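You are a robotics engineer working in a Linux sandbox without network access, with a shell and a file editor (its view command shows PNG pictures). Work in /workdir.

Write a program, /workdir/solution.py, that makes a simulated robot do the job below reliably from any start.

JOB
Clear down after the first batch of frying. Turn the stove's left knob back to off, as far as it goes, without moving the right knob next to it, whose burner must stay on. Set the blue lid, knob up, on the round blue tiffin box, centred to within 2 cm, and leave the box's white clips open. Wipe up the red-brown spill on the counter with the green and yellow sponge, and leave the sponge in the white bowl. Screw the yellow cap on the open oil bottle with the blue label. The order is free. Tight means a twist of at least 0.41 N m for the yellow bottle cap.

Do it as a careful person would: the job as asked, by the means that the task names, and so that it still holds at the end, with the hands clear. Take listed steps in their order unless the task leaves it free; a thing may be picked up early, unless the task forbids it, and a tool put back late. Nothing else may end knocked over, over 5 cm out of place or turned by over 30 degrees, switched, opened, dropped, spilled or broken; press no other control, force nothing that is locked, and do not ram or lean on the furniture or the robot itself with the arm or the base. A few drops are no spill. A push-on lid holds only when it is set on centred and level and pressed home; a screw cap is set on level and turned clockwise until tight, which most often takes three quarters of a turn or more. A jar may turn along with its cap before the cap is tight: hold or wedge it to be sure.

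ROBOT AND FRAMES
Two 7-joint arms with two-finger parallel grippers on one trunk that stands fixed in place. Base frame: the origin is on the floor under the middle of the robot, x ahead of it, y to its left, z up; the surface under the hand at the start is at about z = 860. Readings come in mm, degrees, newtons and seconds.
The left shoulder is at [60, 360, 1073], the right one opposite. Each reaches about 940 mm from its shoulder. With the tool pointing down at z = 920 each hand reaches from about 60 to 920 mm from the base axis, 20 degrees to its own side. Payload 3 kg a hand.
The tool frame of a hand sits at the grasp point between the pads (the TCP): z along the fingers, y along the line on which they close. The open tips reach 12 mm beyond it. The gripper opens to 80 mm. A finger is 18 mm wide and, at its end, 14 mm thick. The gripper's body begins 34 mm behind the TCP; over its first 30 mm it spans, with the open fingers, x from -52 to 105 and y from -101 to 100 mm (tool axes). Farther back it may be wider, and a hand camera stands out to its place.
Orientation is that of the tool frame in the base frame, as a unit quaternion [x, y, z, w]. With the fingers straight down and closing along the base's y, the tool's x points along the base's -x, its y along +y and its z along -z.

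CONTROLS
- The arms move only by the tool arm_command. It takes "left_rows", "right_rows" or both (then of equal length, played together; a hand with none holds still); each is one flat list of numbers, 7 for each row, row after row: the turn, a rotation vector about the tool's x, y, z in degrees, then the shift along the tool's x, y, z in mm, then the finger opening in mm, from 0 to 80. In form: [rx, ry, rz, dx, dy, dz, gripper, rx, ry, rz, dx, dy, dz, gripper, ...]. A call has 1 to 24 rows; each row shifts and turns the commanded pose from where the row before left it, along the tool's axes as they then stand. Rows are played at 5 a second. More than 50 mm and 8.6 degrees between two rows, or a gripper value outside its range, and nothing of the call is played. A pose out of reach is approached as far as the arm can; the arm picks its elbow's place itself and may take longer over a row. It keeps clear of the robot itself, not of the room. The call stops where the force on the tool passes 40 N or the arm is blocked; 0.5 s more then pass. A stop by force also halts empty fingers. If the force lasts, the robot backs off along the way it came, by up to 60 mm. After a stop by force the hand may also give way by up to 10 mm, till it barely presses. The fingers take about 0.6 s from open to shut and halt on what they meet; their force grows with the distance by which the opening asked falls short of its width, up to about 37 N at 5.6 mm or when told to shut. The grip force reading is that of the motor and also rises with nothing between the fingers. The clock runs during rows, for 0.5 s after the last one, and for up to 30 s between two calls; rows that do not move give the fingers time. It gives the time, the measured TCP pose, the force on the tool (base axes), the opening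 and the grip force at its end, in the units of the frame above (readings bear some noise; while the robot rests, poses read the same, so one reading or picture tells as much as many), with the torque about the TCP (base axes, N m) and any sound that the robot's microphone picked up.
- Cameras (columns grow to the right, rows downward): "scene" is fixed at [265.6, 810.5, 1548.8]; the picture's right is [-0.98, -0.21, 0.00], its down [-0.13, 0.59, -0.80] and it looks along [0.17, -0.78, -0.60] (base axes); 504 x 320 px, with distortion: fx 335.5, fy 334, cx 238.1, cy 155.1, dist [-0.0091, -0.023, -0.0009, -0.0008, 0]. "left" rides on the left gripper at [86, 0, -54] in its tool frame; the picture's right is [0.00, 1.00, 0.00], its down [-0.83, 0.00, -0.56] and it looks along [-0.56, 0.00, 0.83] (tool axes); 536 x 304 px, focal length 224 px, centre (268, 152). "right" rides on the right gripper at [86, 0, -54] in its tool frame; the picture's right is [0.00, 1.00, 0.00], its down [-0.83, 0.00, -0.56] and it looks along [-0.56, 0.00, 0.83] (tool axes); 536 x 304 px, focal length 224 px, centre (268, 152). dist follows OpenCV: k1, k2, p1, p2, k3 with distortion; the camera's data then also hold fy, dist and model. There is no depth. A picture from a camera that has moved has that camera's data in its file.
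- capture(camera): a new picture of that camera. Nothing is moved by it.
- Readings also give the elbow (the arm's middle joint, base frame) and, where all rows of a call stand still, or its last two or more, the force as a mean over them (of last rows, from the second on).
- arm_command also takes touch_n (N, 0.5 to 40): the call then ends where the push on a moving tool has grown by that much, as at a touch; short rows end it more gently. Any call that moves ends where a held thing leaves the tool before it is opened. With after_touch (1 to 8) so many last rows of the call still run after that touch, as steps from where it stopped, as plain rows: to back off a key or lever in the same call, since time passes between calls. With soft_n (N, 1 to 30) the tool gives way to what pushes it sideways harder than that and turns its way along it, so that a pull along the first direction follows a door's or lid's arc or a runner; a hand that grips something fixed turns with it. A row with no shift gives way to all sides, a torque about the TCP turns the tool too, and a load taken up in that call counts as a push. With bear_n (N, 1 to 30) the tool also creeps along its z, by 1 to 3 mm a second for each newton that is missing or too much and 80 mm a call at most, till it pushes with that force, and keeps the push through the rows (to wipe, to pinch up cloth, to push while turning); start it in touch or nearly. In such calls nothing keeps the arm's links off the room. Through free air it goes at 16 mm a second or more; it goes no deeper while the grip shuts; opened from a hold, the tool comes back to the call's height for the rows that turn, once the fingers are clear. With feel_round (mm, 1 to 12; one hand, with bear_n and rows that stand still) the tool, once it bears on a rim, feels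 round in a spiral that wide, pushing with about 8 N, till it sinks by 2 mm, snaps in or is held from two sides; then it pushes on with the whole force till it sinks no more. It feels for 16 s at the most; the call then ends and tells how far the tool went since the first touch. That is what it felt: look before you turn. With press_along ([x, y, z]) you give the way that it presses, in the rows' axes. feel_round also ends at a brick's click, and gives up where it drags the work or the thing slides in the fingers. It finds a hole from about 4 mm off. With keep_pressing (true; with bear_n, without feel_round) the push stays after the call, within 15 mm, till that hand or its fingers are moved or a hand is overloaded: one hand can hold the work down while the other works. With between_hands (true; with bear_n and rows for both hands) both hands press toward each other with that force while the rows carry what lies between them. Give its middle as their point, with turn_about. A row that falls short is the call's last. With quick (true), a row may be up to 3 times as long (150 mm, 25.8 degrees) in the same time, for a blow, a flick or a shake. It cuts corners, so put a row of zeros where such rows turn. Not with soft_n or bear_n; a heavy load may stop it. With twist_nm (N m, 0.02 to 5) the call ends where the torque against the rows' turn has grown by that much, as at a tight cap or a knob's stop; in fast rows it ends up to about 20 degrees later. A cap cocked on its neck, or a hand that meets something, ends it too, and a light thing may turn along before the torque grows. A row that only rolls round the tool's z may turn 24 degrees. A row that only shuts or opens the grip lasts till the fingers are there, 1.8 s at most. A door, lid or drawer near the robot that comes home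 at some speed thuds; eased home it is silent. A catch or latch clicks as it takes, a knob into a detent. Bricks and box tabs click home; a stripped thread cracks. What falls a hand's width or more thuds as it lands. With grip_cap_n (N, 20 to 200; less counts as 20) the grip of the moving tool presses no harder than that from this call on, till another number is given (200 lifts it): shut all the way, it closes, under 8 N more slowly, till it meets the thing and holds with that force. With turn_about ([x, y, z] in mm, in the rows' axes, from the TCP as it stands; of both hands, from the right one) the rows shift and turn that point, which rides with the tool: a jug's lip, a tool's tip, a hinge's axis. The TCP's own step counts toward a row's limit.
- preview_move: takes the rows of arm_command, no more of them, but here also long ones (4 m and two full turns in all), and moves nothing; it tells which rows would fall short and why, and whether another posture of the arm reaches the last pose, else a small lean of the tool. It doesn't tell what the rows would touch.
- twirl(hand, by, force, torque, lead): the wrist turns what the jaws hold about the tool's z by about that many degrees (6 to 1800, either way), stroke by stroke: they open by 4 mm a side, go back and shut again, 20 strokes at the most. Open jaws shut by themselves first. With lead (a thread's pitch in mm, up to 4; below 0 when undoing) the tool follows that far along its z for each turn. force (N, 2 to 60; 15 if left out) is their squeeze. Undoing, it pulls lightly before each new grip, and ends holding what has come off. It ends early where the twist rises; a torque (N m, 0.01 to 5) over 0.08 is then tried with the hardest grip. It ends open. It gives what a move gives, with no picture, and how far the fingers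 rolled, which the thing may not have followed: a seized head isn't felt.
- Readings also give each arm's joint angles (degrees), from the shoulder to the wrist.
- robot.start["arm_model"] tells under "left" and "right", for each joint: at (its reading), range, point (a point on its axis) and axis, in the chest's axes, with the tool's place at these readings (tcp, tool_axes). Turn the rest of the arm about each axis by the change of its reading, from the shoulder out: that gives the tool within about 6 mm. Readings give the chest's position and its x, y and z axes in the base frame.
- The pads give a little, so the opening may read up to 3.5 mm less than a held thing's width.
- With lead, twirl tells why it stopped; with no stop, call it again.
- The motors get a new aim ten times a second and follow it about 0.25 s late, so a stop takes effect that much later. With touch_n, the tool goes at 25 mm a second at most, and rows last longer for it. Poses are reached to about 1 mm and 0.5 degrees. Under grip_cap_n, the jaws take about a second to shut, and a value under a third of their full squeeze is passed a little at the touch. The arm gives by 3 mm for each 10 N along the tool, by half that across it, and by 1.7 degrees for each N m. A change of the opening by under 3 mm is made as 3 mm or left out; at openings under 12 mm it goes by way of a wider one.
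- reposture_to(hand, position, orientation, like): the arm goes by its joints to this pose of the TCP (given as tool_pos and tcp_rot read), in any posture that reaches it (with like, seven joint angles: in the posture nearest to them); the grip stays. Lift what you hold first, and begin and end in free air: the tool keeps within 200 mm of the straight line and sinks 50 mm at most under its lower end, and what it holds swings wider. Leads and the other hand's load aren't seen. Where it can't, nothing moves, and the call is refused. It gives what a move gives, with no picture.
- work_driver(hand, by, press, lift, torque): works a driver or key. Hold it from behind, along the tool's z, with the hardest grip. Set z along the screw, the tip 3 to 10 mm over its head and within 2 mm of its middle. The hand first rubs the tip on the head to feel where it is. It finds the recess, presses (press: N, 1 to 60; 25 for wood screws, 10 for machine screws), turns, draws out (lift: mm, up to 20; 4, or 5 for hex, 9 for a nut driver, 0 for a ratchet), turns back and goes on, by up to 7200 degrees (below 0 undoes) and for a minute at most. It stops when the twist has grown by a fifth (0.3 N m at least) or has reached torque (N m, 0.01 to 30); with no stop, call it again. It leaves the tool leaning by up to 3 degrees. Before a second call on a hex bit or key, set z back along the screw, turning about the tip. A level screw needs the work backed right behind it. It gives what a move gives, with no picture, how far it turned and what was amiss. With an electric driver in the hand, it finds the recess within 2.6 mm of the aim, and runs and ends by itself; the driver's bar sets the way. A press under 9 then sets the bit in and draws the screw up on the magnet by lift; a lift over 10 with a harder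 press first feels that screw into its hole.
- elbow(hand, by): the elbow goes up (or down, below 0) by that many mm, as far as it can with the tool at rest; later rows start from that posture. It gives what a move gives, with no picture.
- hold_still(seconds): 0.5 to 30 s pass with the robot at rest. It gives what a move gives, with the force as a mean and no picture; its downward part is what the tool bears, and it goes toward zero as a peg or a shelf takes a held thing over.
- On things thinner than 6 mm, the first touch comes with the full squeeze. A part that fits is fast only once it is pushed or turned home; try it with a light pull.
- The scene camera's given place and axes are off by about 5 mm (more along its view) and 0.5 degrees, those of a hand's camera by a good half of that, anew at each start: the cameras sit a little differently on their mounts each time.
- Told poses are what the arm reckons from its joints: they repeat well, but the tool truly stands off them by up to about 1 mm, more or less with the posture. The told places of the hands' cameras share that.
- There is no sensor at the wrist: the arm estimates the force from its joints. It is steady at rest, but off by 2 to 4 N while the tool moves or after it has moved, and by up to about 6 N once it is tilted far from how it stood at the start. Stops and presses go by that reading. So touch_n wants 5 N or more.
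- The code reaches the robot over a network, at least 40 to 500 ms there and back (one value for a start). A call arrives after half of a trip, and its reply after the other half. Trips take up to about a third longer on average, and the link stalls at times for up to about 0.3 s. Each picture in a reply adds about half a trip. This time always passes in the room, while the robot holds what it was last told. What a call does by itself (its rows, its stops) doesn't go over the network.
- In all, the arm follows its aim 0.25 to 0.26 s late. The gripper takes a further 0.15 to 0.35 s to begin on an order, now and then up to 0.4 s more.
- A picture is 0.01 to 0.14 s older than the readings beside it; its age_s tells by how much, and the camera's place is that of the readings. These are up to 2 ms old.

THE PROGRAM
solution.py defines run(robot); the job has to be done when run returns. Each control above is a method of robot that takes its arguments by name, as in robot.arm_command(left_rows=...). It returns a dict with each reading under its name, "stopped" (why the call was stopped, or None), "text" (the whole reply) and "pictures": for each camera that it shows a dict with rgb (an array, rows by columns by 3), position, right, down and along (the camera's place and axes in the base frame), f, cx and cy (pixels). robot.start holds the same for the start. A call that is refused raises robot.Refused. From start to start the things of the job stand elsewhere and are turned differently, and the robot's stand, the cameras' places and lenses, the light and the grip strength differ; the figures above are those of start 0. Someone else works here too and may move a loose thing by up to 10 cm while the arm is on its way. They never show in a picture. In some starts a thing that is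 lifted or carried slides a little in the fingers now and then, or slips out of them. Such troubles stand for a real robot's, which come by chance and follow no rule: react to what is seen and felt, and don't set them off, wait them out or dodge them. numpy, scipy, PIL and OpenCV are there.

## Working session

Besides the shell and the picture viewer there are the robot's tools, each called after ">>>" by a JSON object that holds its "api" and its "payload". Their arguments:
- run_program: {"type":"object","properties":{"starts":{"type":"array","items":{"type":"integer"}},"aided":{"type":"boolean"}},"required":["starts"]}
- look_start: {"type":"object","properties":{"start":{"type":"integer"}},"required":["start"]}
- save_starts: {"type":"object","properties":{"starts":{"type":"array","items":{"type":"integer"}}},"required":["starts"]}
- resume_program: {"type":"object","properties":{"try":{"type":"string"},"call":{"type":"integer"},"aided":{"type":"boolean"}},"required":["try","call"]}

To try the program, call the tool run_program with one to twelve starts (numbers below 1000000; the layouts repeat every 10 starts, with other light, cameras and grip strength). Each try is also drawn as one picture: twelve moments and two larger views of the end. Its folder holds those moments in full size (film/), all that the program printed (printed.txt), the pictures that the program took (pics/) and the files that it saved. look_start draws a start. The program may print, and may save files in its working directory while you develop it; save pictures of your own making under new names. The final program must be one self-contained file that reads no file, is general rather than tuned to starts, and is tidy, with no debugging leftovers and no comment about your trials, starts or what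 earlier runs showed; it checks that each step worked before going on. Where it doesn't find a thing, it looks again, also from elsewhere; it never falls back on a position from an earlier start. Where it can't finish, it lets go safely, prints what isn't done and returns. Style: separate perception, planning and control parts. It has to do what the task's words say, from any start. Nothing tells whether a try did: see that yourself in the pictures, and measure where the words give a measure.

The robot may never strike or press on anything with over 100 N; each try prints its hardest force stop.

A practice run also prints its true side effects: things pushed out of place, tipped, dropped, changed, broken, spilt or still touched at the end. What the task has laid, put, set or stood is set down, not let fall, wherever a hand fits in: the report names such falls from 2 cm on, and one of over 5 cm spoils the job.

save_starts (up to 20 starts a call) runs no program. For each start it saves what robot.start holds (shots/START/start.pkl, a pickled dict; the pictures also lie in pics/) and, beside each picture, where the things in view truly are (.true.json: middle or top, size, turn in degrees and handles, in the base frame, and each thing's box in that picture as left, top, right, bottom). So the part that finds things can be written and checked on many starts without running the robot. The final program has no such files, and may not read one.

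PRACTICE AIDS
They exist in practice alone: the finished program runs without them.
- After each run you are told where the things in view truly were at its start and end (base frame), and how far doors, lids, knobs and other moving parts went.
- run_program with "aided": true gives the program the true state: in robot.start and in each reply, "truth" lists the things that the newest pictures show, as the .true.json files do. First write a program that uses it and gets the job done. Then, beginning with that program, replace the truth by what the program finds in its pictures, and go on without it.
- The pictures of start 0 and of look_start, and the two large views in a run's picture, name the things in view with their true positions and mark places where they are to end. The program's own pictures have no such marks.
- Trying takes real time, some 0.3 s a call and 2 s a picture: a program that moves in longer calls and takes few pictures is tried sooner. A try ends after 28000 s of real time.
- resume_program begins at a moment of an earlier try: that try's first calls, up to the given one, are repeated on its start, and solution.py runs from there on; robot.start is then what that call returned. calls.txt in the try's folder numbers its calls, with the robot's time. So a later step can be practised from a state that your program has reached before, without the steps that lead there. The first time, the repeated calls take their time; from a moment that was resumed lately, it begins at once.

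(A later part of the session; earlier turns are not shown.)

```bash
cd /workdir; cat > dev/base.py <<'E'
import numpy as np, cv2, pickle, time
from scipy.spatial.transform import Rotation as Rot
def unit(v):
    v=np.asarray(v,float); return v/np.linalg.norm(v)
def rot(axis,deg): return Rot.from_rotvec(unit(axis)*np.radians(deg)).as_matrix()
X,Y,Z=np.eye(3)
DOWN=np.diag([-1.,1,-1])
def tool(yaw=0,pitch=0,roll=0):
    # pitch>0: fingers lean forward (away from camera)
    return rot(Z,yaw)@rot(Y,-pitch)@DOWN@rot(Z,roll)
class Rig:
    def __init__(s,robot):
        s.r=robot; s.last=robot.start; s.g={h:80. for h in('left','right')}; s.n=0; s.shots=[]
    def pose(s,h):
        return np.array(s.last[h+'_tool_pos'],float),Rot.from_quat(s.last[h+'_tcp_rot']).as_matrix()
    def rows(s,h,way,step=45,turn=8,g=None):
        p,R=s.pose(h); out=[]
        if g is not None: s.g[h]=g
        for q,Q in way:
            q=np.array(q,float); Q=R if Q is None else Q
            rv=Rot.from_matrix(R.T@Q).as_rotvec()
            n=max(1,int(np.ceil(max(np.linalg.norm(q-p)/step,np.degrees(np.linalg.norm(rv))/turn))))
            d=(q-p)/n
            for i in range(n):
                out.append([*np.degrees(rv/n),*(R.T@d),s.g[h]])
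                R=R@Rot.from_rotvec(rv/n).as_matrix()
            p=q
        return out
    def play(s,h,rows,**k):
        for i in range(0,len(rows),24):
            s.last=s.r.arm_command(**{h+'_rows':[float(v) for r in rows[i:i+24] for v in r]},**k)
            if s.last['stopped']: print('STOP',s.last['stopped']); break
        return s.last
    def go(s,h,p,R=None,step=45,turn=8,g=None,**k):
        s.play(h,s.rows(h,[(p,R)],step,turn,g),**k)
        q,Q=s.pose(h)
        print(h,'go',np.round(p,1),'err',np.round(q-p,1),None if R is None else np.round(np.degrees(Rot.from_matrix(Q@R.T).as_rotvec()),1),'J',s.last[h+'_joint angles'],'F',s.last[h+'_wrist_force'],'T',s.last[h+'_wrist_torque'])
        return s.last
    def grip(s,h,g,n=1,**k):
        s.g[h]=g; s.play(h,[[0,0,0,0,0,0,g]]*n,**k); print(h,'grip',g,s.last[h+'_finger_gap'],s.last[h+'_finger_force'],'F',s.last[h+'_wrist_force'])
    def snap(s,c,tag=''):
        r=s.r.capture(camera=c); p=r['pictures'][c]
        s.shots.append(dict(tag=tag,cam=c,pic=p,truth=r.get('truth'),state={k:v for k,v in s.last.items() if k not in('pictures','text','truth')}))
        pickle.dump(s.shots,open('shots.pkl','wb'))
        return r
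E
cat dev/base.py > solution.py; cat >> solution.py <<'E'
def run(robot):
    g=Rig(robot)
    print(robot.start.keys())
    t=time.time()
    r=g.go('left',[330,230,1270],tool(0,-20)); print(r.keys(), r['text'], r['pictures'].keys(), time.time()-t)
    r=g.snap('left'); print(r.keys(), r['text'])
    g.go('right',[330,-230,1270],tool(0,-20)); g.snap('right'); g.snap('scene')
    tr={t['name']:t for t in robot.start['truth']}
    k=np.array(tr['left stove knob']['centre'])
    g.go('left',k+[-200,0,250],tool(0,30)); g.snap('left')
    g.go('left',k+[-100,0,100],tool(0,30)); g.snap('left')
    g.go('left',k+[-60,0,50],tool(0,40)); g.snap('left'); g.snap('scene'); g.snap('right')
    g.go('left',k+[-150,0,250],tool(0,30))
    g.go('left',[450,150,1200],tool(0,0))
    g.go('right',[450,-150,1200],tool(70,40)); g.snap('right')
E
```

```text
(no output)
```

>>> {"api": "run_program", "payload": {"starts": [0], "aided": true}}

```text
start 0: the program ran to its end; ended at 20 s after 17 calls; force stops 0; side effects: sponge was laid on the spill, not wiped over it; picture: runs/003_start0/film.png
truly, at the start (base frame, mm): left stove knob middle [934.0, 5.0, 906.0], turned to 90.0 degrees (shut 0.0, open 170.0); tiffin lid middle [325.0, 308.0, 879.0], turned 164.0 degrees; blue tiffin box middle [626.0, 216.0, 903.0], turned -175.0 degrees; sponge middle [319.0, 7.0, 876.0]; blue oil bottle middle [406.0, -117.0, 961.0], turned -8.0 degrees; right stove knob middle [934.0, -85.0, 906.0], turned to 90.0 degrees (shut 0.0, open 170.0); side tiffin clip middle [528.0, 200.0, 906.0], turned to 100.0 degrees (shut 0.0, open 100.0); kadai pan middle [674.0, -240.0, 908.0], turned -90.0 degrees; back tiffin clip middle [694.0, 144.0, 906.0], turned to 100.0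 degrees (shut 0.0, open 100.0); cereal bowl middle [385.0, -388.0, 894.0], turned -125.0 degrees; mustard cup middle [602.0, -401.0, 885.0], turned -90.0 degrees; yellow bottle cap middle [320.0, -130.0, 868.0], turned -90.0 degrees; front tiffin clip middle [667.0, 307.0, 906.0], turned to 100.0 degrees (shut 0.0, open 100.0); cumin cup middle [563.0, -449.0, 885.0], turned -90.0 degrees; coriander cup middle [663.0, -411.0, 885.0], turned -90.0 degrees; blue work mat middle [734.0, -183.0, 861.0], turned -90.0 degrees
truly, at the end (base frame, mm): left stove knob middle [934.0, 5.0, 906.0], turned to 90.0 degrees (shut 0.0, open 170.0); tiffin lid middle [325.0, 308.0, 879.0], turned 164.0 degrees; blue tiffin box middle [626.0, 216.0, 903.0], turned -175.0 degrees; sponge middle [319.0, 7.0, 876.0]; blue oil bottle middle [406.0, -117.0, 961.0], turned -8.0 degrees; right stove knob middle [934.0, -85.0, 906.0], turned to 90.0 degrees (shut 0.0, open 170.0); side tiffin clip middle [528.0, 200.0, 906.0], turned to 100.0 degrees (shut 0.0, open 100.0); yellow bottle cap middle [320.0, -130.0, 868.0], turned -90.0 degrees; back tiffin clip middle [694.0, 144.0, 906.0], turned to 100.0 degrees (shut 0.0, open 100.0); kadai pan middle [674.0, -240.0, 908.0], turned -90.0 degrees; cereal bowl middle [385.0, -388.0, 894.0], turned -125.0 degrees; front tiffin clip middle [667.0, 307.0, 906.0], turned to 100.0 degrees (shut 0.0, open 100.0); mustard cup middle [602.0, -401.0, 885.0], turned -90.0 degrees; blue work mat middle [734.0, -183.0, 861.0], turned -90.0 degrees
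truly, parts that move: left stove knob turns from 0 (shut) to 170 (open) degrees: 90 at the start, 90 to 90 on the way, 90 at the end; right stove knob turns from 0 (shut) to 170 (open) degrees: 90 at the start, 90 to 90 on the way, 90 at the end; side tiffin clip turns from 0 (shut) to 100 (open) degrees: 100 at the start, 100 to 100 on the way, 100 at the end; back tiffin clip turns from 0 (shut) to 100 (open) degrees: 100 at the start, 100 to 100 on the way, 100 at the end; front tiffin clip turns from 0 (shut) to 100 (open) degrees: 100 at the start, 100 to 100 on the way, 100 at the end
0.1 -0.1] J [17.5, -32.1, 1.9, 118.2, 8.0, 112.5, 20.7] F [2.3, -0.1, -1.3] T [-0.06, 0.26, -0.04]
dict_keys(['stopped', 'text', 't', 'left_tool_pos', 'left_tcp_rot', 'left_wrist_force', 'left_wrist_torque', 'left_finger_gap', 'left_finger_force', 'left_joint angles', 'left_elbow', 'right_tool_pos', 'right_tcp_rot', 'right_wrist_force', 'right_wrist_torque', 'right_finger_gap', 'right_finger_force', 'right_joint angles', 'right_elbow', "left joints allow a turn about the tool's z of", 'chest position', 'chest axes', 'truth', 'pictures']) t: 1.6
left_tool_pos: [329.5, 229.8, 1269.9]
left_tcp_rot: [0.001, 0.985, -0.001, -0.173]
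left_wrist_force: [2.3, -0.1, -1.3]
left_wrist_torque: [-0.06, 0.26, -0.04]
left_finger_gap: 79.9
left_finger_force: 0.0
left_joint angles: [17.5, -32.1, 1.9, 118.2, 8.0, 112.5, 20.7]
left_elbow: [-34.0, 387.1, 1384.9]
right_tool_pos: [505.4, -213.3, 1200.5]
right_tcp_rot: [0.0, 1.0, 0.0, -0.002]
right_wrist_force: [-1.3, -1.0, 0.1]
right_wrist_torque: [0.15, -0.07, 0.04]
right_finger_gap: 79.9
right_finger_force: 0.1
right_joint angles: [7.2, -16.9, 9.5, 117.6, 2.9, 79.3, 15.8]
right_elbow: [43.8, -347.9, 1399.1]
left joints allow a turn about the tool's z of: [330.0, -220.0]
chest position: [0.3, -0.3, 1072.9]
chest axes: [[1.0, 0.0001, -0.0002], [-0.0001, 1.0, 0.0001], [0.0002, -0.0001, 1.0]] dict_keys([]) 1.4770519733428955
dict_keys(['stopped', 'text', 'taken', 'truth', 'pictures']) taken
right go [ 330 -230 1270] err [-0.3  0.3 -0.6] [ 0.1 -0.5 -0. ] J [9.3, -32.6, 7.5, 118.3, 9.9, 112.8, 17.3] F [-0.5, -1.9, -0.7] T [0.18, -0.16, -0.05]
left go [ 734.    5. 1156.] err [-0.2  1.7  1. ] [ 0.1 -0.1  0. ] J [22.4, 23.4, 9.7, 83.0, -24.7, 49.8, 42.5] F [0.4, 0.1, -1.0] T [0.03, -0.04, -0.04]
left go [ 834.    5. 1006.] err [ 0.  -0.7  1.3] [ 0.  -0.1  0. ] J [22.3, 49.6, 6.6, 62.0, -25.8, 43.5, 40.3] F [-0.4, -0.7, 1.3] T [0.06, 0.02, 0.09]
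left go [874.   5. 956.] err [-0.5  1.5 -2.9] [0.  0.2 0.3] J [24.4, 59.8, 0.3, 55.2, -31.1, 31.8, 46.5] F [-0.4, -0.8, -0.3] T [0.15, -0.08, 0.22]
left go [ 784.    5. 1156.] err [ 0.7 -0.4 -0.3] [-0.1 -0.1  0.1] J [23.7, 33.9, 7.2, 67.0, -22.3, 54.2, 37.9] F [-0.8, -0.7, 1.3] T [0.15, 0.02, 0.09]
left go [ 450  150 1200] err [1.1 0.3 1.3] [ 0.1  0.2 -0.3] J [18.2, -21.2, 8.4, 121.5, 3.1, 79.8, 25.2] F [2.3, 1.9, -1.2] T [-0.24, 0.17, -0.01]
right go [ 450 -150 1200] err [ 0.5 -0.1 -0.5] [-0.1  0.1  0.1] J [35.2, -36.6, -12.9, 144.3, 28.8, 46.7, -62.5] F [-2.3, -0.5, -0.2] T [0.02, -0.27, 0.11]
```

```bash
cd /workdir; ls runs/003_start0 runs/003_start0/pics runs/003_start0/film; head -30 runs/003_start0/calls.txt | cut -c1-200; cat > dev/mont.py <<'E'
import sys,cv2,numpy as np,glob
# usage: mont.py out scale cols files...
out,sc,cols=sys.argv[1],float(sys.argv[2]),int(sys.argv[3])
ims=[]
for f in sys.argv[4:]:
    im=cv2.imread(f); im=cv2.resize(im,None,fx=sc,fy=sc,interpolation=cv2.INTER_CUBIC if sc>1 else cv2.INTER_AREA)
    cv2.putText(im,f.split('/')[-1][:-4],(3,12),0,0.45,(0,255,255),1); ims.append(im)
H=max(i.shape[0] for i in ims);W=max(i.shape[1] for i in ims)
ims=[cv2.copyMakeBorder(i,0,H-i.shape[0],0,W-i.shape[1],0) for i in ims]
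while len(ims)%cols: ims.append(np.zeros_like(ims[0]))
cv2.imwrite(out,np.vstack([np.hstack(ims[i:i+cols]) for i in range(0,len(ims),cols)]))
E
python3 dev/mont.py dev/a.png 1.5 2 $(ls runs/003_start0/pics/*.png | tail -n 9 | grep -v 000_)
```

```text
runs/003_start0:
calls.txt
film
film.png
pics
printed.txt
shots.pkl
solution.py

runs/003_start0/film:
00_0s.png
01_0s.png
02_4s.png
03_4s.png
04_9s.png
05_9s.png
06_11s.png
07_11s.png
08_17s.png
09_17s.png
10_20s.png
11_20s.png

runs/003_start0/pics:
000_left.json
000_left.png
000_right.json
000_right.png
000_scene.json
000_scene.png
002_left.json
002_left.png
004_right.json
004_right.png
005_scene.json
005_scene.png
007_left.json
007_left.png
010_left.json
010_left.png
012_left.json
012_left.png
013_scene.json
013_scene.png
014_right.json
014_right.png
019_right.json
019_right.png
1 1.6 s arm_command
2 1.7 s capture
3 3.4 s arm_command
4 3.6 s capture
5 3.8 s capture
6 7.5 s arm_command
7 7.6 s capture
8 9.3 s arm_command
9 9.4 s capture
10 10.8 s arm_command
11 10.9 s capture
12 11.1 s capture
13 11.3 s capture
14 13.8 s arm_command
15 17.0 s arm_command
16 20.0 s arm_command
17 20.2 s capture
```

View /workdir/dev/a.png

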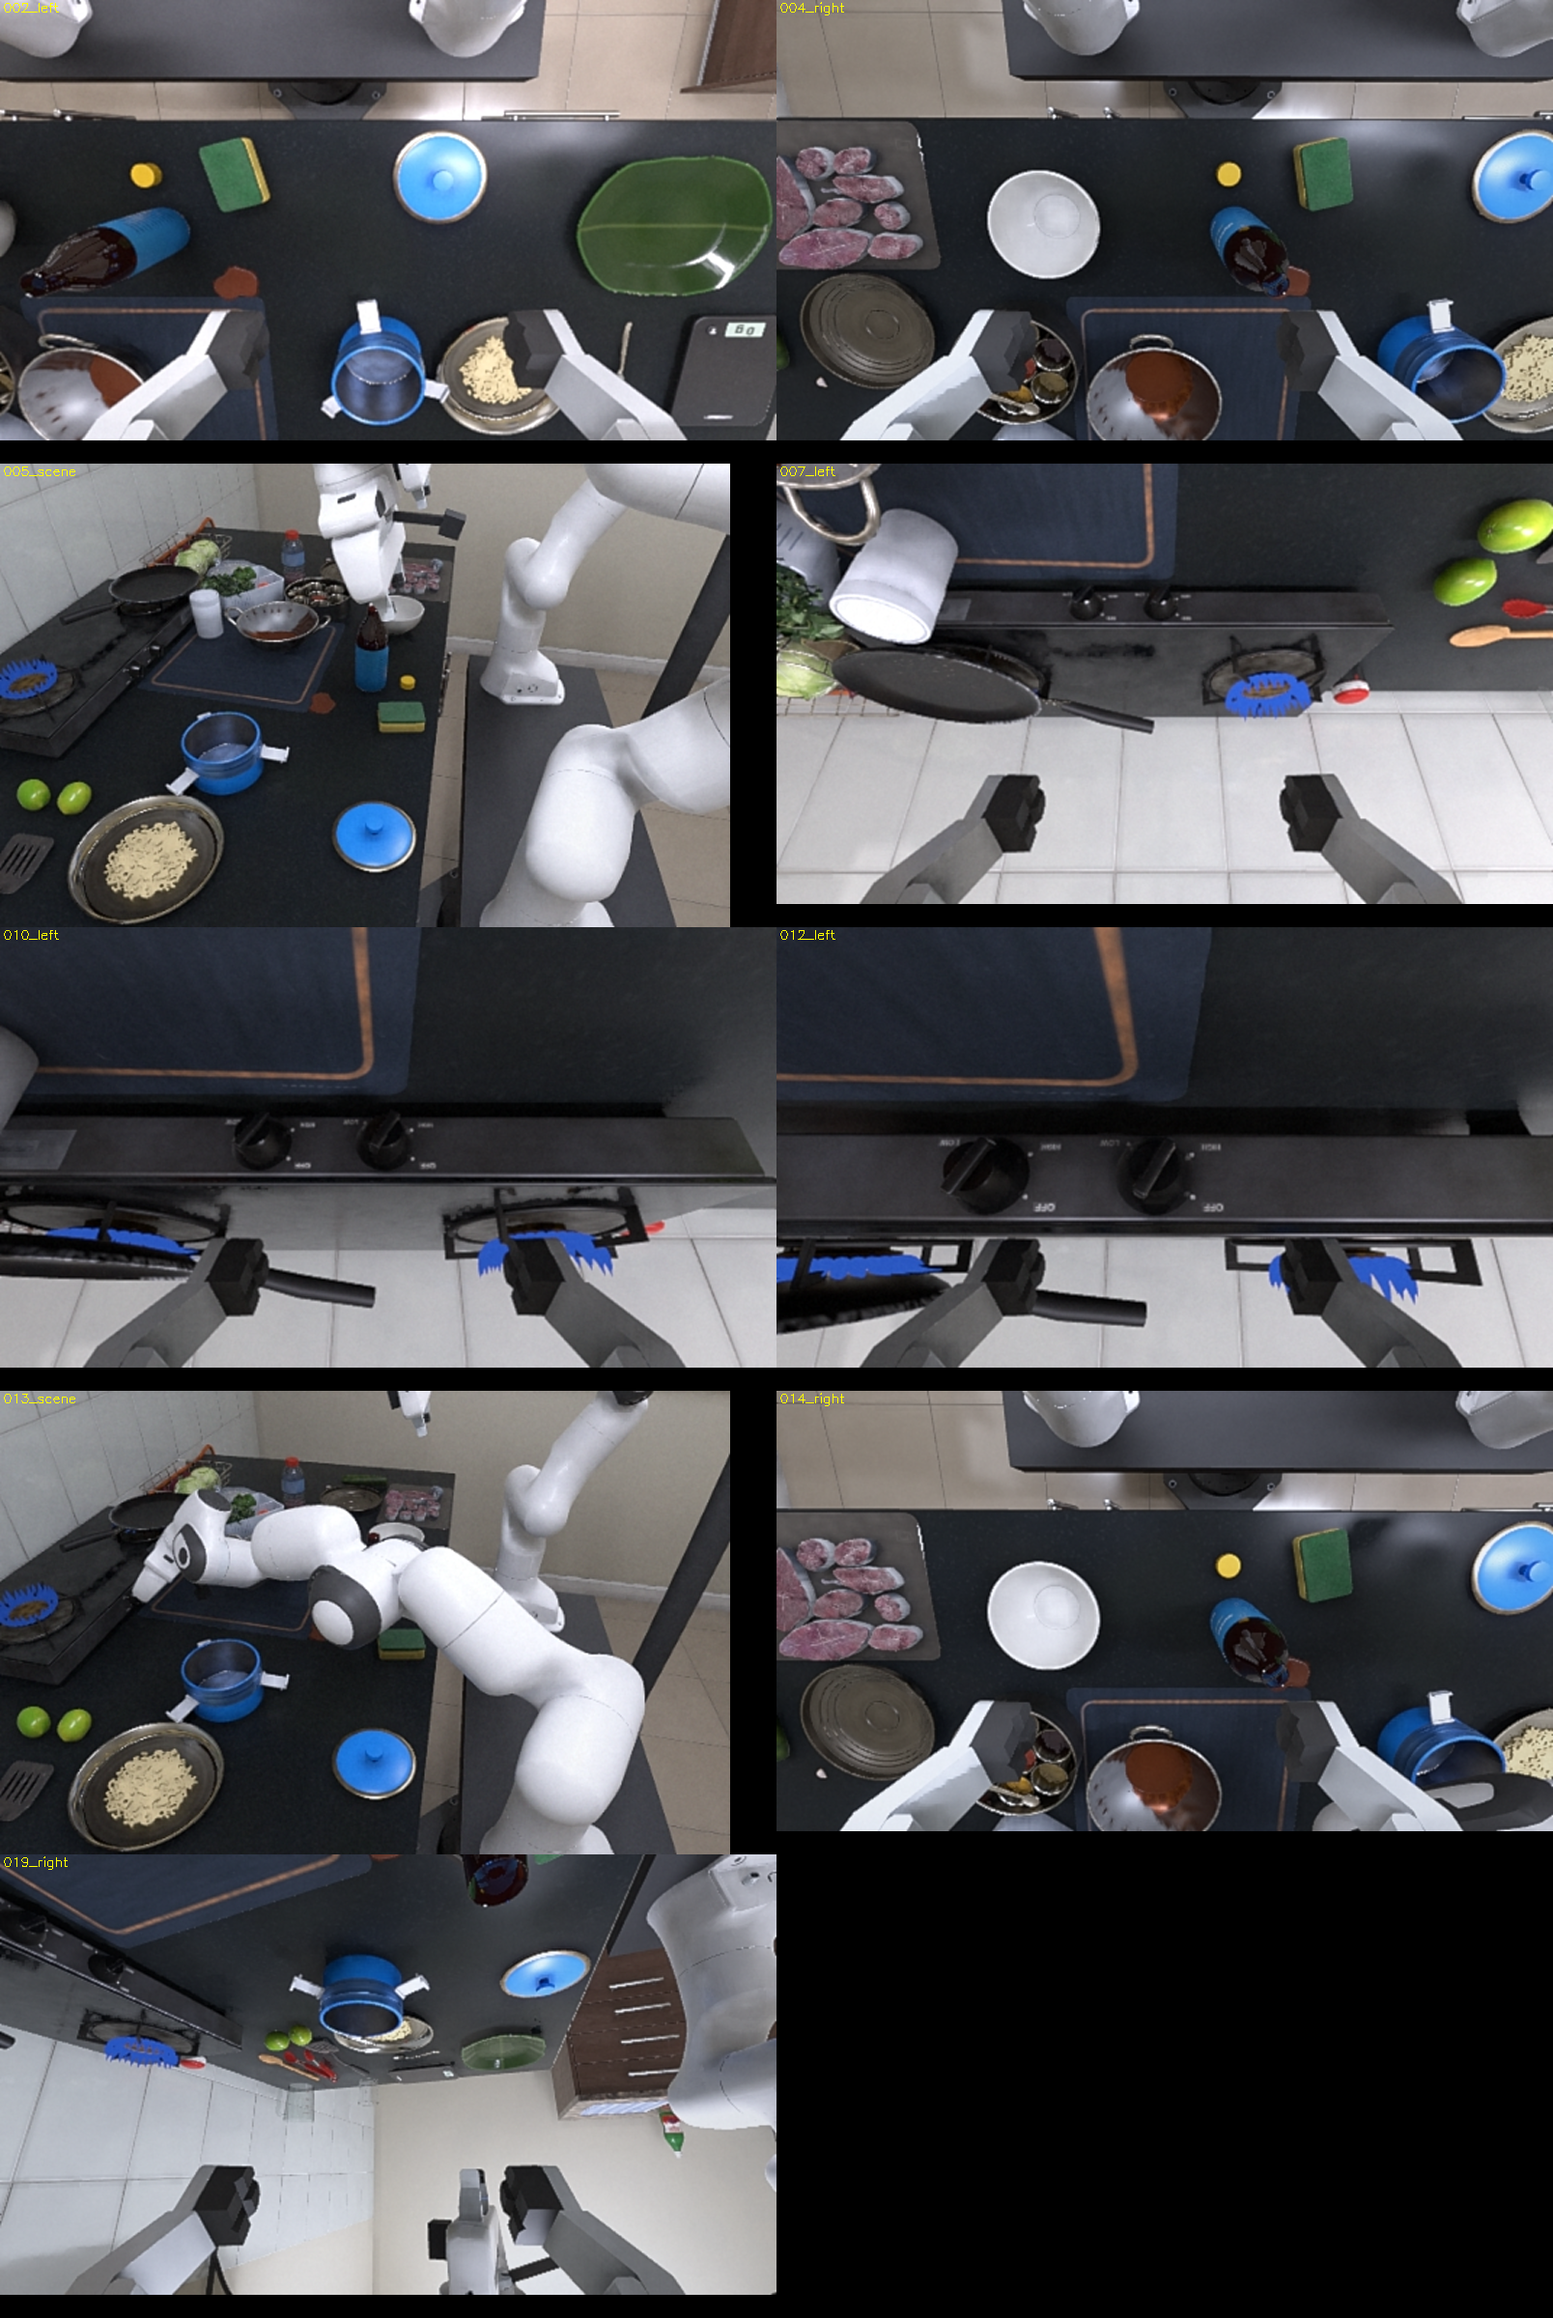

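```bash
cd /workdir; python3 - <<'E'
import cv2,numpy as np
def crop(f,x0,y0,x1,y1,s,gam=1,flip=False):
    im=cv2.imread(f)[y0:y1,x0:x1]
    im=(255*(im/255.)**gam).astype(np.uint8)
    if flip: im=im[::-1,::-1]
    return cv2.resize(im,None,fx=s,fy=s,interpolation=cv2.INTER_CUBIC)
P='runs/003_start0/pics/'
a=crop(P+'012_left.png',90,120,330,220,5,0.55,True)
b=crop(P+'019_right.png',0,20,120,110,5,0.55,True)
c=crop(P+'019_right.png',280,214,400,304,5,1,True)
cv2.imwrite('dev/a.png',np.vstack([a,np.hstack([b,c])]))
E
```

```text
(no output)
```

View /workdir/dev/a.png

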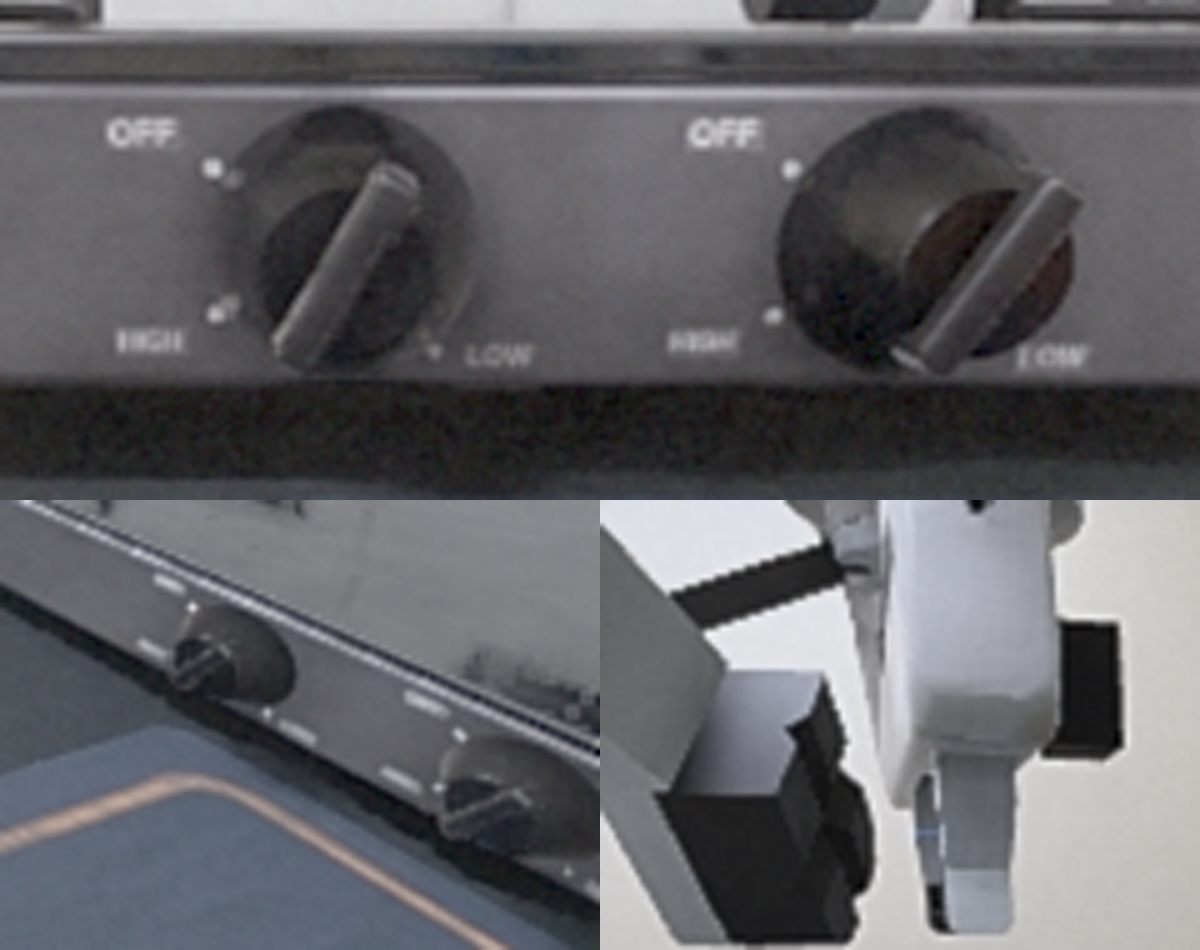

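```bash
cd /workdir; cat > dev/geo.py <<'E'
import numpy as np, json, cv2
def load(f):
    c=json.load(open(f.replace('.png','.json'))); c={k:(np.array(v) if isinstance(v,list) else v) for k,v in c.items()}
    c['rgb']=cv2.imread(f)[:,:,::-1].copy(); return c
def ray(c,u,v):
    d=c['right']*(u-c['cx'])/c['f']+c['down']*(v-c['cy'])/c['f']+c['along']; return d/np.linalg.norm(d)
def proj(c,P):
    d=np.asarray(P,float)-c['position']; z=d@c['along']
    return np.stack([c['cx']+c['f']*(d@c['right'])/z,c['cy']+c['f']*(d@c['down'])/z],-1)
def tri(obs):
    A=np.zeros((3,3));b=np.zeros(3)
    for c,u,v in obs:
        d=ray(c,u,v);M=np.eye(3)-np.outer(d,d);A+=M;b+=M@c['position']
    P=np.linalg.solve(A,b); return P,[np.round(proj(c,P)-[u,v],1) for c,u,v in obs]
def ortho(c,o,ex,ey,w,h,s):
    uu,vv=np.meshgrid(np.arange(int(w*s))/s,np.arange(int(h*s))/s)
    P=np.array(o)+uu[...,None]*np.array(ex)+vv[...,None]*np.array(ey)
    m=proj(c,P).astype(np.float32)
    return cv2.remap(c['rgb'],m[...,0],m[...,1],cv2.INTER_CUBIC)
E
python3 - <<'E'
import sys; sys.path.insert(0,'dev')
from geo import *
P='runs/003_start0/pics/'
a=load(P+'012_left.png');b=load(P+'019_right.png');c=load(P+'010_left.png')
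fa=lambda x,y:(a,330-(x+.5)/5-.5,220-(y+.5)/5-.5)
fb=lambda x,y:(b,120-(x+.5)/5-.5,110-(y-500+.5)/5-.5)
print(a['position'],b['position'],c['position'])
print('off dot',tri([fa(213,167),fb(192,607)]))
print('low dot',tri([fa(435,351),fb(268,713)]))
print('off dot R',tri([fa(792,168),fb(460,735)]))
print('high dot R',tri([fa(773,316),fb(439,787)]))
print('bar top',tri([fa(394,180),fb(225,651)]))
print('bar low',tri([fa(293,360),fb(181,686)]))
print('bar top R',tri([fa(1062,195),fb(522,796)]))
print('bar low R',tri([fa(915,360),fb(455,832)]))
rows=[]
for x in (956,944,928,918):
    rows.append(np.hstack([ortho(k,[x,60,945],[0,-1,0],[0,0,-1],110,80,4.5) for k in (a,c,b)]))
im=np.vstack(rows); im=(255*(im/255.)**.55).astype(np.uint8)
for i in range(4):
  for j in range(3):
    cv2.drawMarker(im,(int(j*495+55*4.5),int(i*360+39*4.5)),(255,0,0),0,10)
cv2.imwrite('dev/a.png',im[:,:,::-1])
E
```

```text
[772.3   6.6 940.9] [ 416.2 -246.1 1186.6] [ 731.9    5.5 1010.1]
off dot (array([947.66380573,  21.62581114, 918.12169102]), [array([-0.6, -0.6]), array([0.2, 0.3])])
low dot (array([947.69667357, -13.64832073, 888.42079005]), [array([-0.2, -0.4]), array([0. , 0.2])])
off dot R (array([946.9571893 , -68.20274806, 917.97236638]), [array([-0.5, -0.9]), array([0.1, 0.5])])
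high dot R (array([946.75419091, -67.66302363, 894.58703148]), [array([-0.2, -0.5]), array([-0. ,  0.3])])
bar top (array([923.57410153,  -5.08605269, 919.04739579]), [array([-1. , -1.3]), array([0.2, 0.6])])
bar low (array([928.70908748,   8.82337363, 891.96108864]), [array([-0.7, -1.3]), array([0.1, 0.6])])
bar top R (array([923.61518944, -94.59064585, 918.13945824]), [array([0. , 0.1]), array([ 0., -0.])])
bar low R (array([927.94407786, -81.25601065, 892.37998123]), [array([-0.5, -1.3]), array([-0.1,  0.6])])
```

View /workdir/dev/a.png

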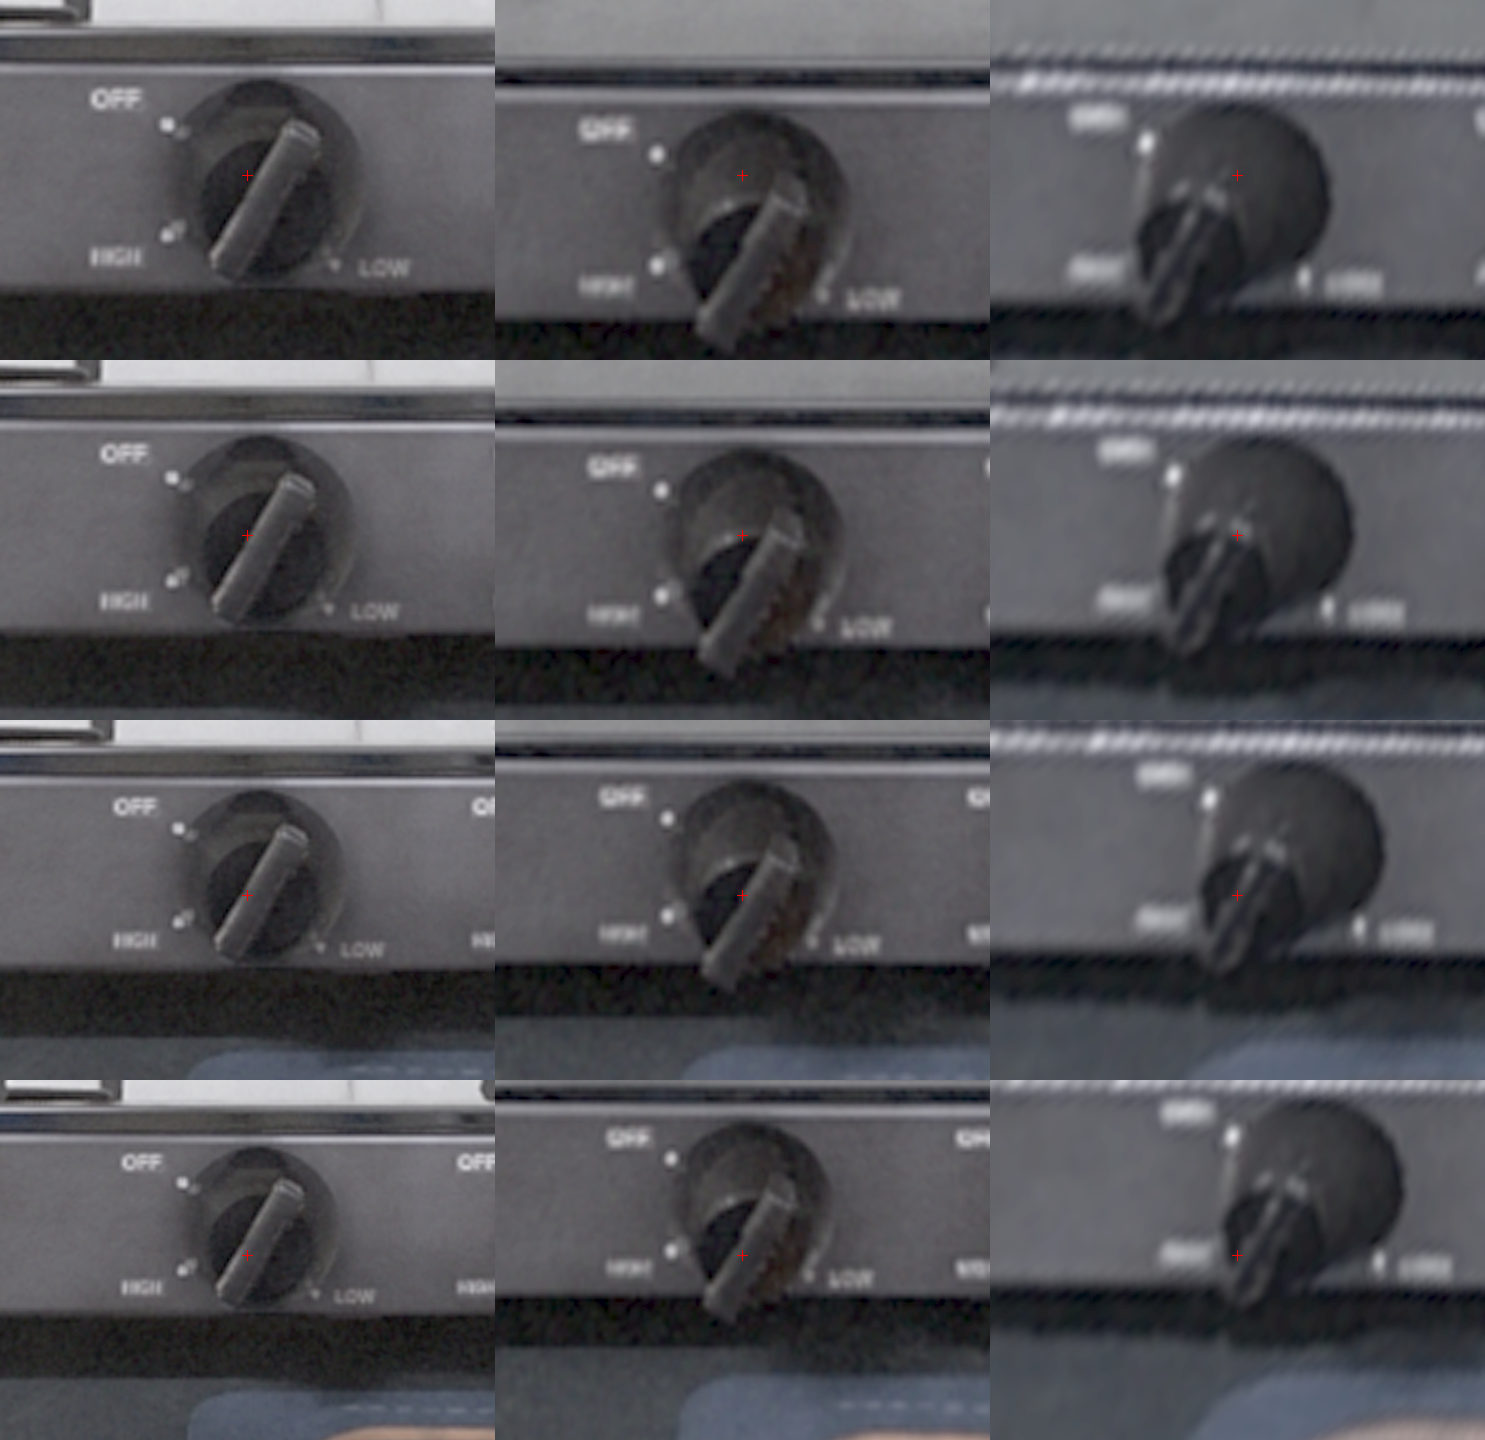

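```bash
cd /workdir; cat > dev/kin.py <<'E'
class Kin:
    def __init__(s,start,h):
        m=start['arm_model'][h]; c=np.array(start['chest position']); A=np.array(start['chest axes']).T
        s.at=np.array(m['at']); s.lim=np.array(m['range']); s.pt=np.array(m['point'])@A.T+c; s.ax=np.array(m['axis'])@A.T
        s.ax/=np.linalg.norm(s.ax,axis=1)[:,None]
        s.p0=np.array(start[h+'_tool_pos']); s.R0=Rot.from_quat(start[h+'_tcp_rot']).as_matrix()
    def fk(s,q):
        R=np.eye(3); t=np.zeros(3); P=[];A=[]
        Rs=Rot.from_rotvec(s.ax*np.radians(np.array(q)-s.at)[:,None]).as_matrix()
        for i in range(7):
            P.append(R@s.pt[i]+t); A.append(R@s.ax[i])
            t=t+R@(s.pt[i]-Rs[i]@s.pt[i]); R=R@Rs[i]
        return R@s.p0+t,R@s.R0,np.array(P),np.array(A)
    def ik(s,p,R,q,it=60):
        q=np.array(q,float)
        for _ in range(it):
            a,B,P,A=s.fk(q)
            e=np.r_[(p-a)/300,Rot.from_matrix(R@B.T).as_rotvec()]
            if np.abs(e).max()<1e-3: return q,True
            J=np.vstack([np.cross(A,a-P).T/300,A.T])
            d=J.T@np.linalg.solve(J@J.T+1e-3*np.eye(6),e)
            d*=min(1,0.3/np.abs(d).max())
            q=np.clip(q+np.degrees(d),s.lim[:,0],s.lim[:,1])
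        return q,False
def look(eye,target,up_hint):
    """tool pose with camera at eye looking at target; picture's down ~ up_hint"""
    a=unit(np.array(target,float)-eye); d=unit(up_hint-a*(up_hint@a)); r=np.cross(d,a)
    C=np.array([[0,1,0],unit([-.8255,0,-.5644]),unit([-.5644,0,.8255])]).T
    R=np.c_[r,d,a]@C.T
    return np.array(eye,float)-R@[86,0,-54],R
E
cat dev/base.py dev/kin.py > solution.py; cat >> solution.py <<'E'
def run(robot):
    g=Rig(robot)
    tr={t['name']:t for t in robot.start['truth']}
    g.go('left',[450,100,1180],tool(0,0))
    p,R=look(np.array([450,-230,1330.]),[450,100,1290],Z)
    print(p,R)
    g.go('right',p,R); g.snap('right')
    g.go('left',[450,100,1180],tool(90,0)); g.snap('right')
    g.go('left',[450,100,1180],tool(-90,0)); g.snap('right')
    g.go('left',[450,200,1180],tool(0,0))
    g.go('right',[450,-350,1280],tool(0,0))
    b=np.array(tr['blue oil bottle']['centre'])
    g.go('left',[450,200,1100],tool(-90,20))
    p,R=look(b+[0,230,60],b+[0,0,10],Z); g.go('left',p,R); g.snap('left')
    p,R=look(b+[0,170,110],b+[0,0,70],Z); g.go('left',p,R); g.snap('left')
    g.go('left',b+[0,100,200],tool(-90,0))
    g.go('left',b+[0,0,140],tool(-90,0)); g.snap('left')
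    g.go('left',b+[0,0,200],tool(-90,-30)); g.snap('left')
    l=np.array(tr['tiffin lid']['centre'])
    g.go('left',l+[0,0,300],tool(0,0))
    g.go('left',l+[0,0,80],tool(0,0)); g.snap('left')
    g.go('left',l+[-50,0,40],tool(0,10)); g.snap('left')
    l=np.array(tr['blue tiffin box']['centre'])
    g.go('left',l+[-200,0,150],tool(0,0))
    g.go('left',l+[-40,0,120],tool(0,0)); g.snap('left')
    g.go('left',l+[-160,0,60],tool(0,20)); g.snap('left')
E
```

```text
(no output)
```

>>> {"api": "run_program", "payload": {"starts": [0], "aided": true}}

```text
start 0: the program ran to its end; ended at 40 s after 29 calls; force stops 0; side effects: sponge was laid on the spill, not wiped over it; picture: runs/004_start0/film.png
truly, at the start (base frame, mm): left stove knob middle [934.0, 5.0, 906.0], turned to 90.0 degrees (shut 0.0, open 170.0); tiffin lid middle [325.0, 308.0, 879.0], turned 164.0 degrees; blue tiffin box middle [626.0, 216.0, 903.0], turned -175.0 degrees; sponge middle [319.0, 7.0, 876.0]; blue oil bottle middle [406.0, -117.0, 961.0], turned -8.0 degrees; right stove knob middle [934.0, -85.0, 906.0], turned to 90.0 degrees (shut 0.0, open 170.0); side tiffin clip middle [528.0, 200.0, 906.0], turned to 100.0 degrees (shut 0.0, open 100.0); kadai pan middle [674.0, -240.0, 908.0], turned -90.0 degrees; back tiffin clip middle [694.0, 144.0, 906.0], turned to 100.0 degrees (shut 0.0, open 100.0); cereal bowl middle [385.0, -388.0, 894.0], turned -125.0 degrees; mustard cup middle [602.0, -401.0, 885.0], turned -90.0 degrees; yellow bottle cap middle [320.0, -130.0, 868.0], turned -90.0 degrees; front tiffin clip middle [667.0, 307.0, 906.0], turned to 100.0 degrees (shut 0.0, open 100.0); cumin cup middle [563.0, -449.0, 885.0], turned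 -90.0 degrees; coriander cup middle [663.0, -411.0, 885.0], turned -90.0 degrees; blue work mat middle [734.0, -183.0, 861.0], turned -90.0 degrees
truly, at the end (base frame, mm): left stove knob middle [934.0, 5.0, 906.0], turned to 90.0 degrees (shut 0.0, open 170.0); tiffin lid middle [325.0, 308.0, 879.0], turned 164.0 degrees; blue tiffin box middle [626.0, 216.0, 903.0], turned -175.0 degrees; sponge middle [319.0, 7.0, 876.0]; mixing bowl top [385.0, -388.0, 868.0], turned -125.0 degrees; blue oil bottle middle [406.0, -117.0, 961.0], turned -8.0 degrees; right stove knob middle [934.0, -85.0, 906.0], turned to 90.0 degrees (shut 0.0, open 170.0); side tiffin clip middle [528.0, 200.0, 906.0], turned to 100.0 degrees (shut 0.0, open 100.0); front tiffin clip middle [667.0, 307.0, 906.0], turned to 100.0 degrees (shut 0.0, open 100.0); back tiffin clip middle [694.0, 144.0, 906.0], turned to 100.0 degrees (shut 0.0, open 100.0); semolina plate middle [665.0, 430.0, 873.0], turned -90.0 degrees; cereal bowl middle [385.0, -388.0, 894.0], turned -125.0 degrees; lime middle [850.0, 360.0, 883.0], turned -90.0 degrees; bag of flour middle [461.0, 84.0, 568.0], turned -90.0 degrees; cumin cup middle [563.0, -449.0, 885.0], turned -90.0 degrees; mustard cup middle [602.0, -401.0, 885.0], turned -90.0 degrees
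truly, parts that move: left stove knob turns from 0 (shut) to 170 (open) degrees: 90 at the start, 90 to 90 on the way, 90 at the end; right stove knob turns from 0 (shut) to 170 (open) degrees: 90 at the start, 90 to 90 on the way, 90 at the end; side tiffin clip turns from 0 (shut) to 100 (open) degrees: 100 at the start, 100 to 100 on the way, 100 at the end; back tiffin clip turns from 0 (shut) to 100 (open) degrees: 100 at the start, 100 to 100 on the way, 100 at the end; front tiffin clip turns from 0 (shut) to 100 (open) degrees: 100 at the start, 100 to 100 on the way, 100 at the end; top counter unit drawer slides from 0 (shut) to 475 (open) mm: 0 at the start, 0 to 0 on the way, 0 at the end
, -3.0] T [0.3, -0.07, 0.03]
left go [ 450  100 1180] err [-0.2 -0.1  0.1] [0.1 0.1 0.3] J [9.2, -18.0, 21.4, 120.4, 6.6, 76.6, 118.4] F [1.2, 1.7, 0.4] T [-0.23, 0.0, 0.02]
left go [ 450  100 1180] err [ 0.2  2.3 -0.2] [  -0.4    0.2 -126.8] J [-91.1, -98.7, 40.6, 111.9, 77.5, 139.1, 118.4] F [1.4, 0.8, -2.6] T [-0.09, 0.15, -0.01]
left go [ 450  200 1180] err [-0.9 -0.3  0.5] [-0.2 -0.3  0.2] J [-66.7, -67.5, 53.2, 123.6, 50.1, 104.3, -22.9] F [0.4, -1.4, 0.3] T [0.23, -0.01, 0.07]
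right go [ 450 -350 1280] err [-0.2  0.5 -0.3] [-0.1  0.1 -0.3] J [0.3, -28.5, 0.9, 116.4, 0.3, 92.2, 1.4] F [-1.7, -0.6, 1.1] T [0.04, -0.11, 0.06]
left go [ 450  200 1100] err [-0.1 -0.2 -0.2] [ 0.   0.2 -0.4] J [-50.6, -47.6, 52.5, 139.0, 55.8, 84.8, -111.7] F [-0.4, 0.3, -0.2] T [-0.12, 0.1, -0.03]
left go [ 406.    13.4 1040.8] err [ 0.  -0.   0.4] [-0.   0.2  0.3] J [-37.7, -45.1, 66.6, 145.1, 91.2, 73.9, -108.8] F [-0.2, 2.9, 1.3] T [-0.23, 0.19, -0.18]
left go [ 406.   -46.9 1089.1] err [ 0.7  0.3 -0.4] [ 0.3 -0.   0.4] J [-37.5, -46.4, 67.8, 136.0, 89.0, 73.3, -98.4] F [-0.5, 3.3, 0.8] T [-0.24, 0.13, 0.06]
left go [ 406.  -17. 1161.] err [0.  0.1 0.1] [-0.3 -0.  -0. ] J [-47.7, -53.1, 67.2, 111.8, 48.0, 93.6, -78.7] F [0.6, 0.8, -1.6] T [-0.15, 0.01, -0.02]
left go [ 406. -117. 1101.] err [-0.8  0.9 -0.1] [ 0.3  0.  -0.4] J [-55.5, -55.8, 81.5, 102.3, 54.6, 90.1, -70.8] F [1.8, 2.7, 0.4] T [-0.23, 0.13, 0.01]
left go [ 406. -117. 1161.] err [ -0.1  -0.5 -12. ] [-5.8 -0.3  0. ] J [-69.2, -57.8, 86.9, 76.2, 36.7, 111.1, -65.1] F [-0.9, -0.1, 0.6] T [0.07, -0.09, -0.01]
left go [ 325.  308. 1179.] err [0.2 0.2 0.3] [-0.3  0.   0.1] J [-57.0, -75.9, 35.3, 143.3, 35.9, 106.3, -35.8] F [-0.3, 0.7, -0.7] T [-0.11, -0.04, -0.01]
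left go [325. 308. 959.] err [-1.3  0.8 -0.1] [ 0.2  0.5 -0.2] J [-46.4, -82.1, 64.7, 169.2, 63.3, 87.1, -36.8] F [0.4, 2.9, 1.8] T [-0.26, 0.14, 0.04]
left go [275. 308. 919.] err [34.3  0.9 28. ] [ 0.4  7.  -0.2] J [-44.3, -98.0, 70.3, 173.7, 72.9, 97.4, -38.2] F [0.3, 0.3, 0.0] T [0.07, 0.13, 0.03]
left go [ 426.  216. 1053.] err [ 0.4  0.  -0.2] [0.1 0.  0.2] J [-60.4, -75.3, 62.7, 142.0, 59.5, 94.2, -26.9] F [0.1, 0.9, 0.1] T [-0.08, 0.03, 0.07]
left go [ 586.  216. 1023.] err [ 0.5 -0.3  0.4] [0.  0.1 0.1] J [-87.7, -66.7, 80.1, 117.1, 64.9, 87.8, -26.3] F [-2.5, 2.3, -1.2] T [-0.28, -0.22, -0.02]
left go [466. 216. 963.] err [-0.7  1.3 -0.5] [-0.3 -0.5 -0.2] J [-54.2, -79.9, 80.0, 153.8, 87.3, 67.6, -31.0] F [2.1, 0.7, 0.2] T [0.07, 0.2, 0.1]
```

```bash
cd /workdir; ls runs/004_start0/pics/*.png; python3 dev/mont.py dev/a.png 1.4 2 $(ls runs/004_start0/pics/*.png | grep -v 000_ | head -n 7)
```

```text
runs/004_start0/pics/000_left.png
runs/004_start0/pics/000_right.png
runs/004_start0/pics/000_scene.png
runs/004_start0/pics/003_right.png
runs/004_start0/pics/006_right.png
runs/004_start0/pics/008_right.png
runs/004_start0/pics/015_left.png
runs/004_start0/pics/017_left.png
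runs/004_start0/pics/021_left.png
runs/004_start0/pics/023_left.png
runs/004_start0/pics/027_left.png
runs/004_start0/pics/029_left.png
runs/004_start0/pics/033_left.png
runs/004_start0/pics/035_left.png
```

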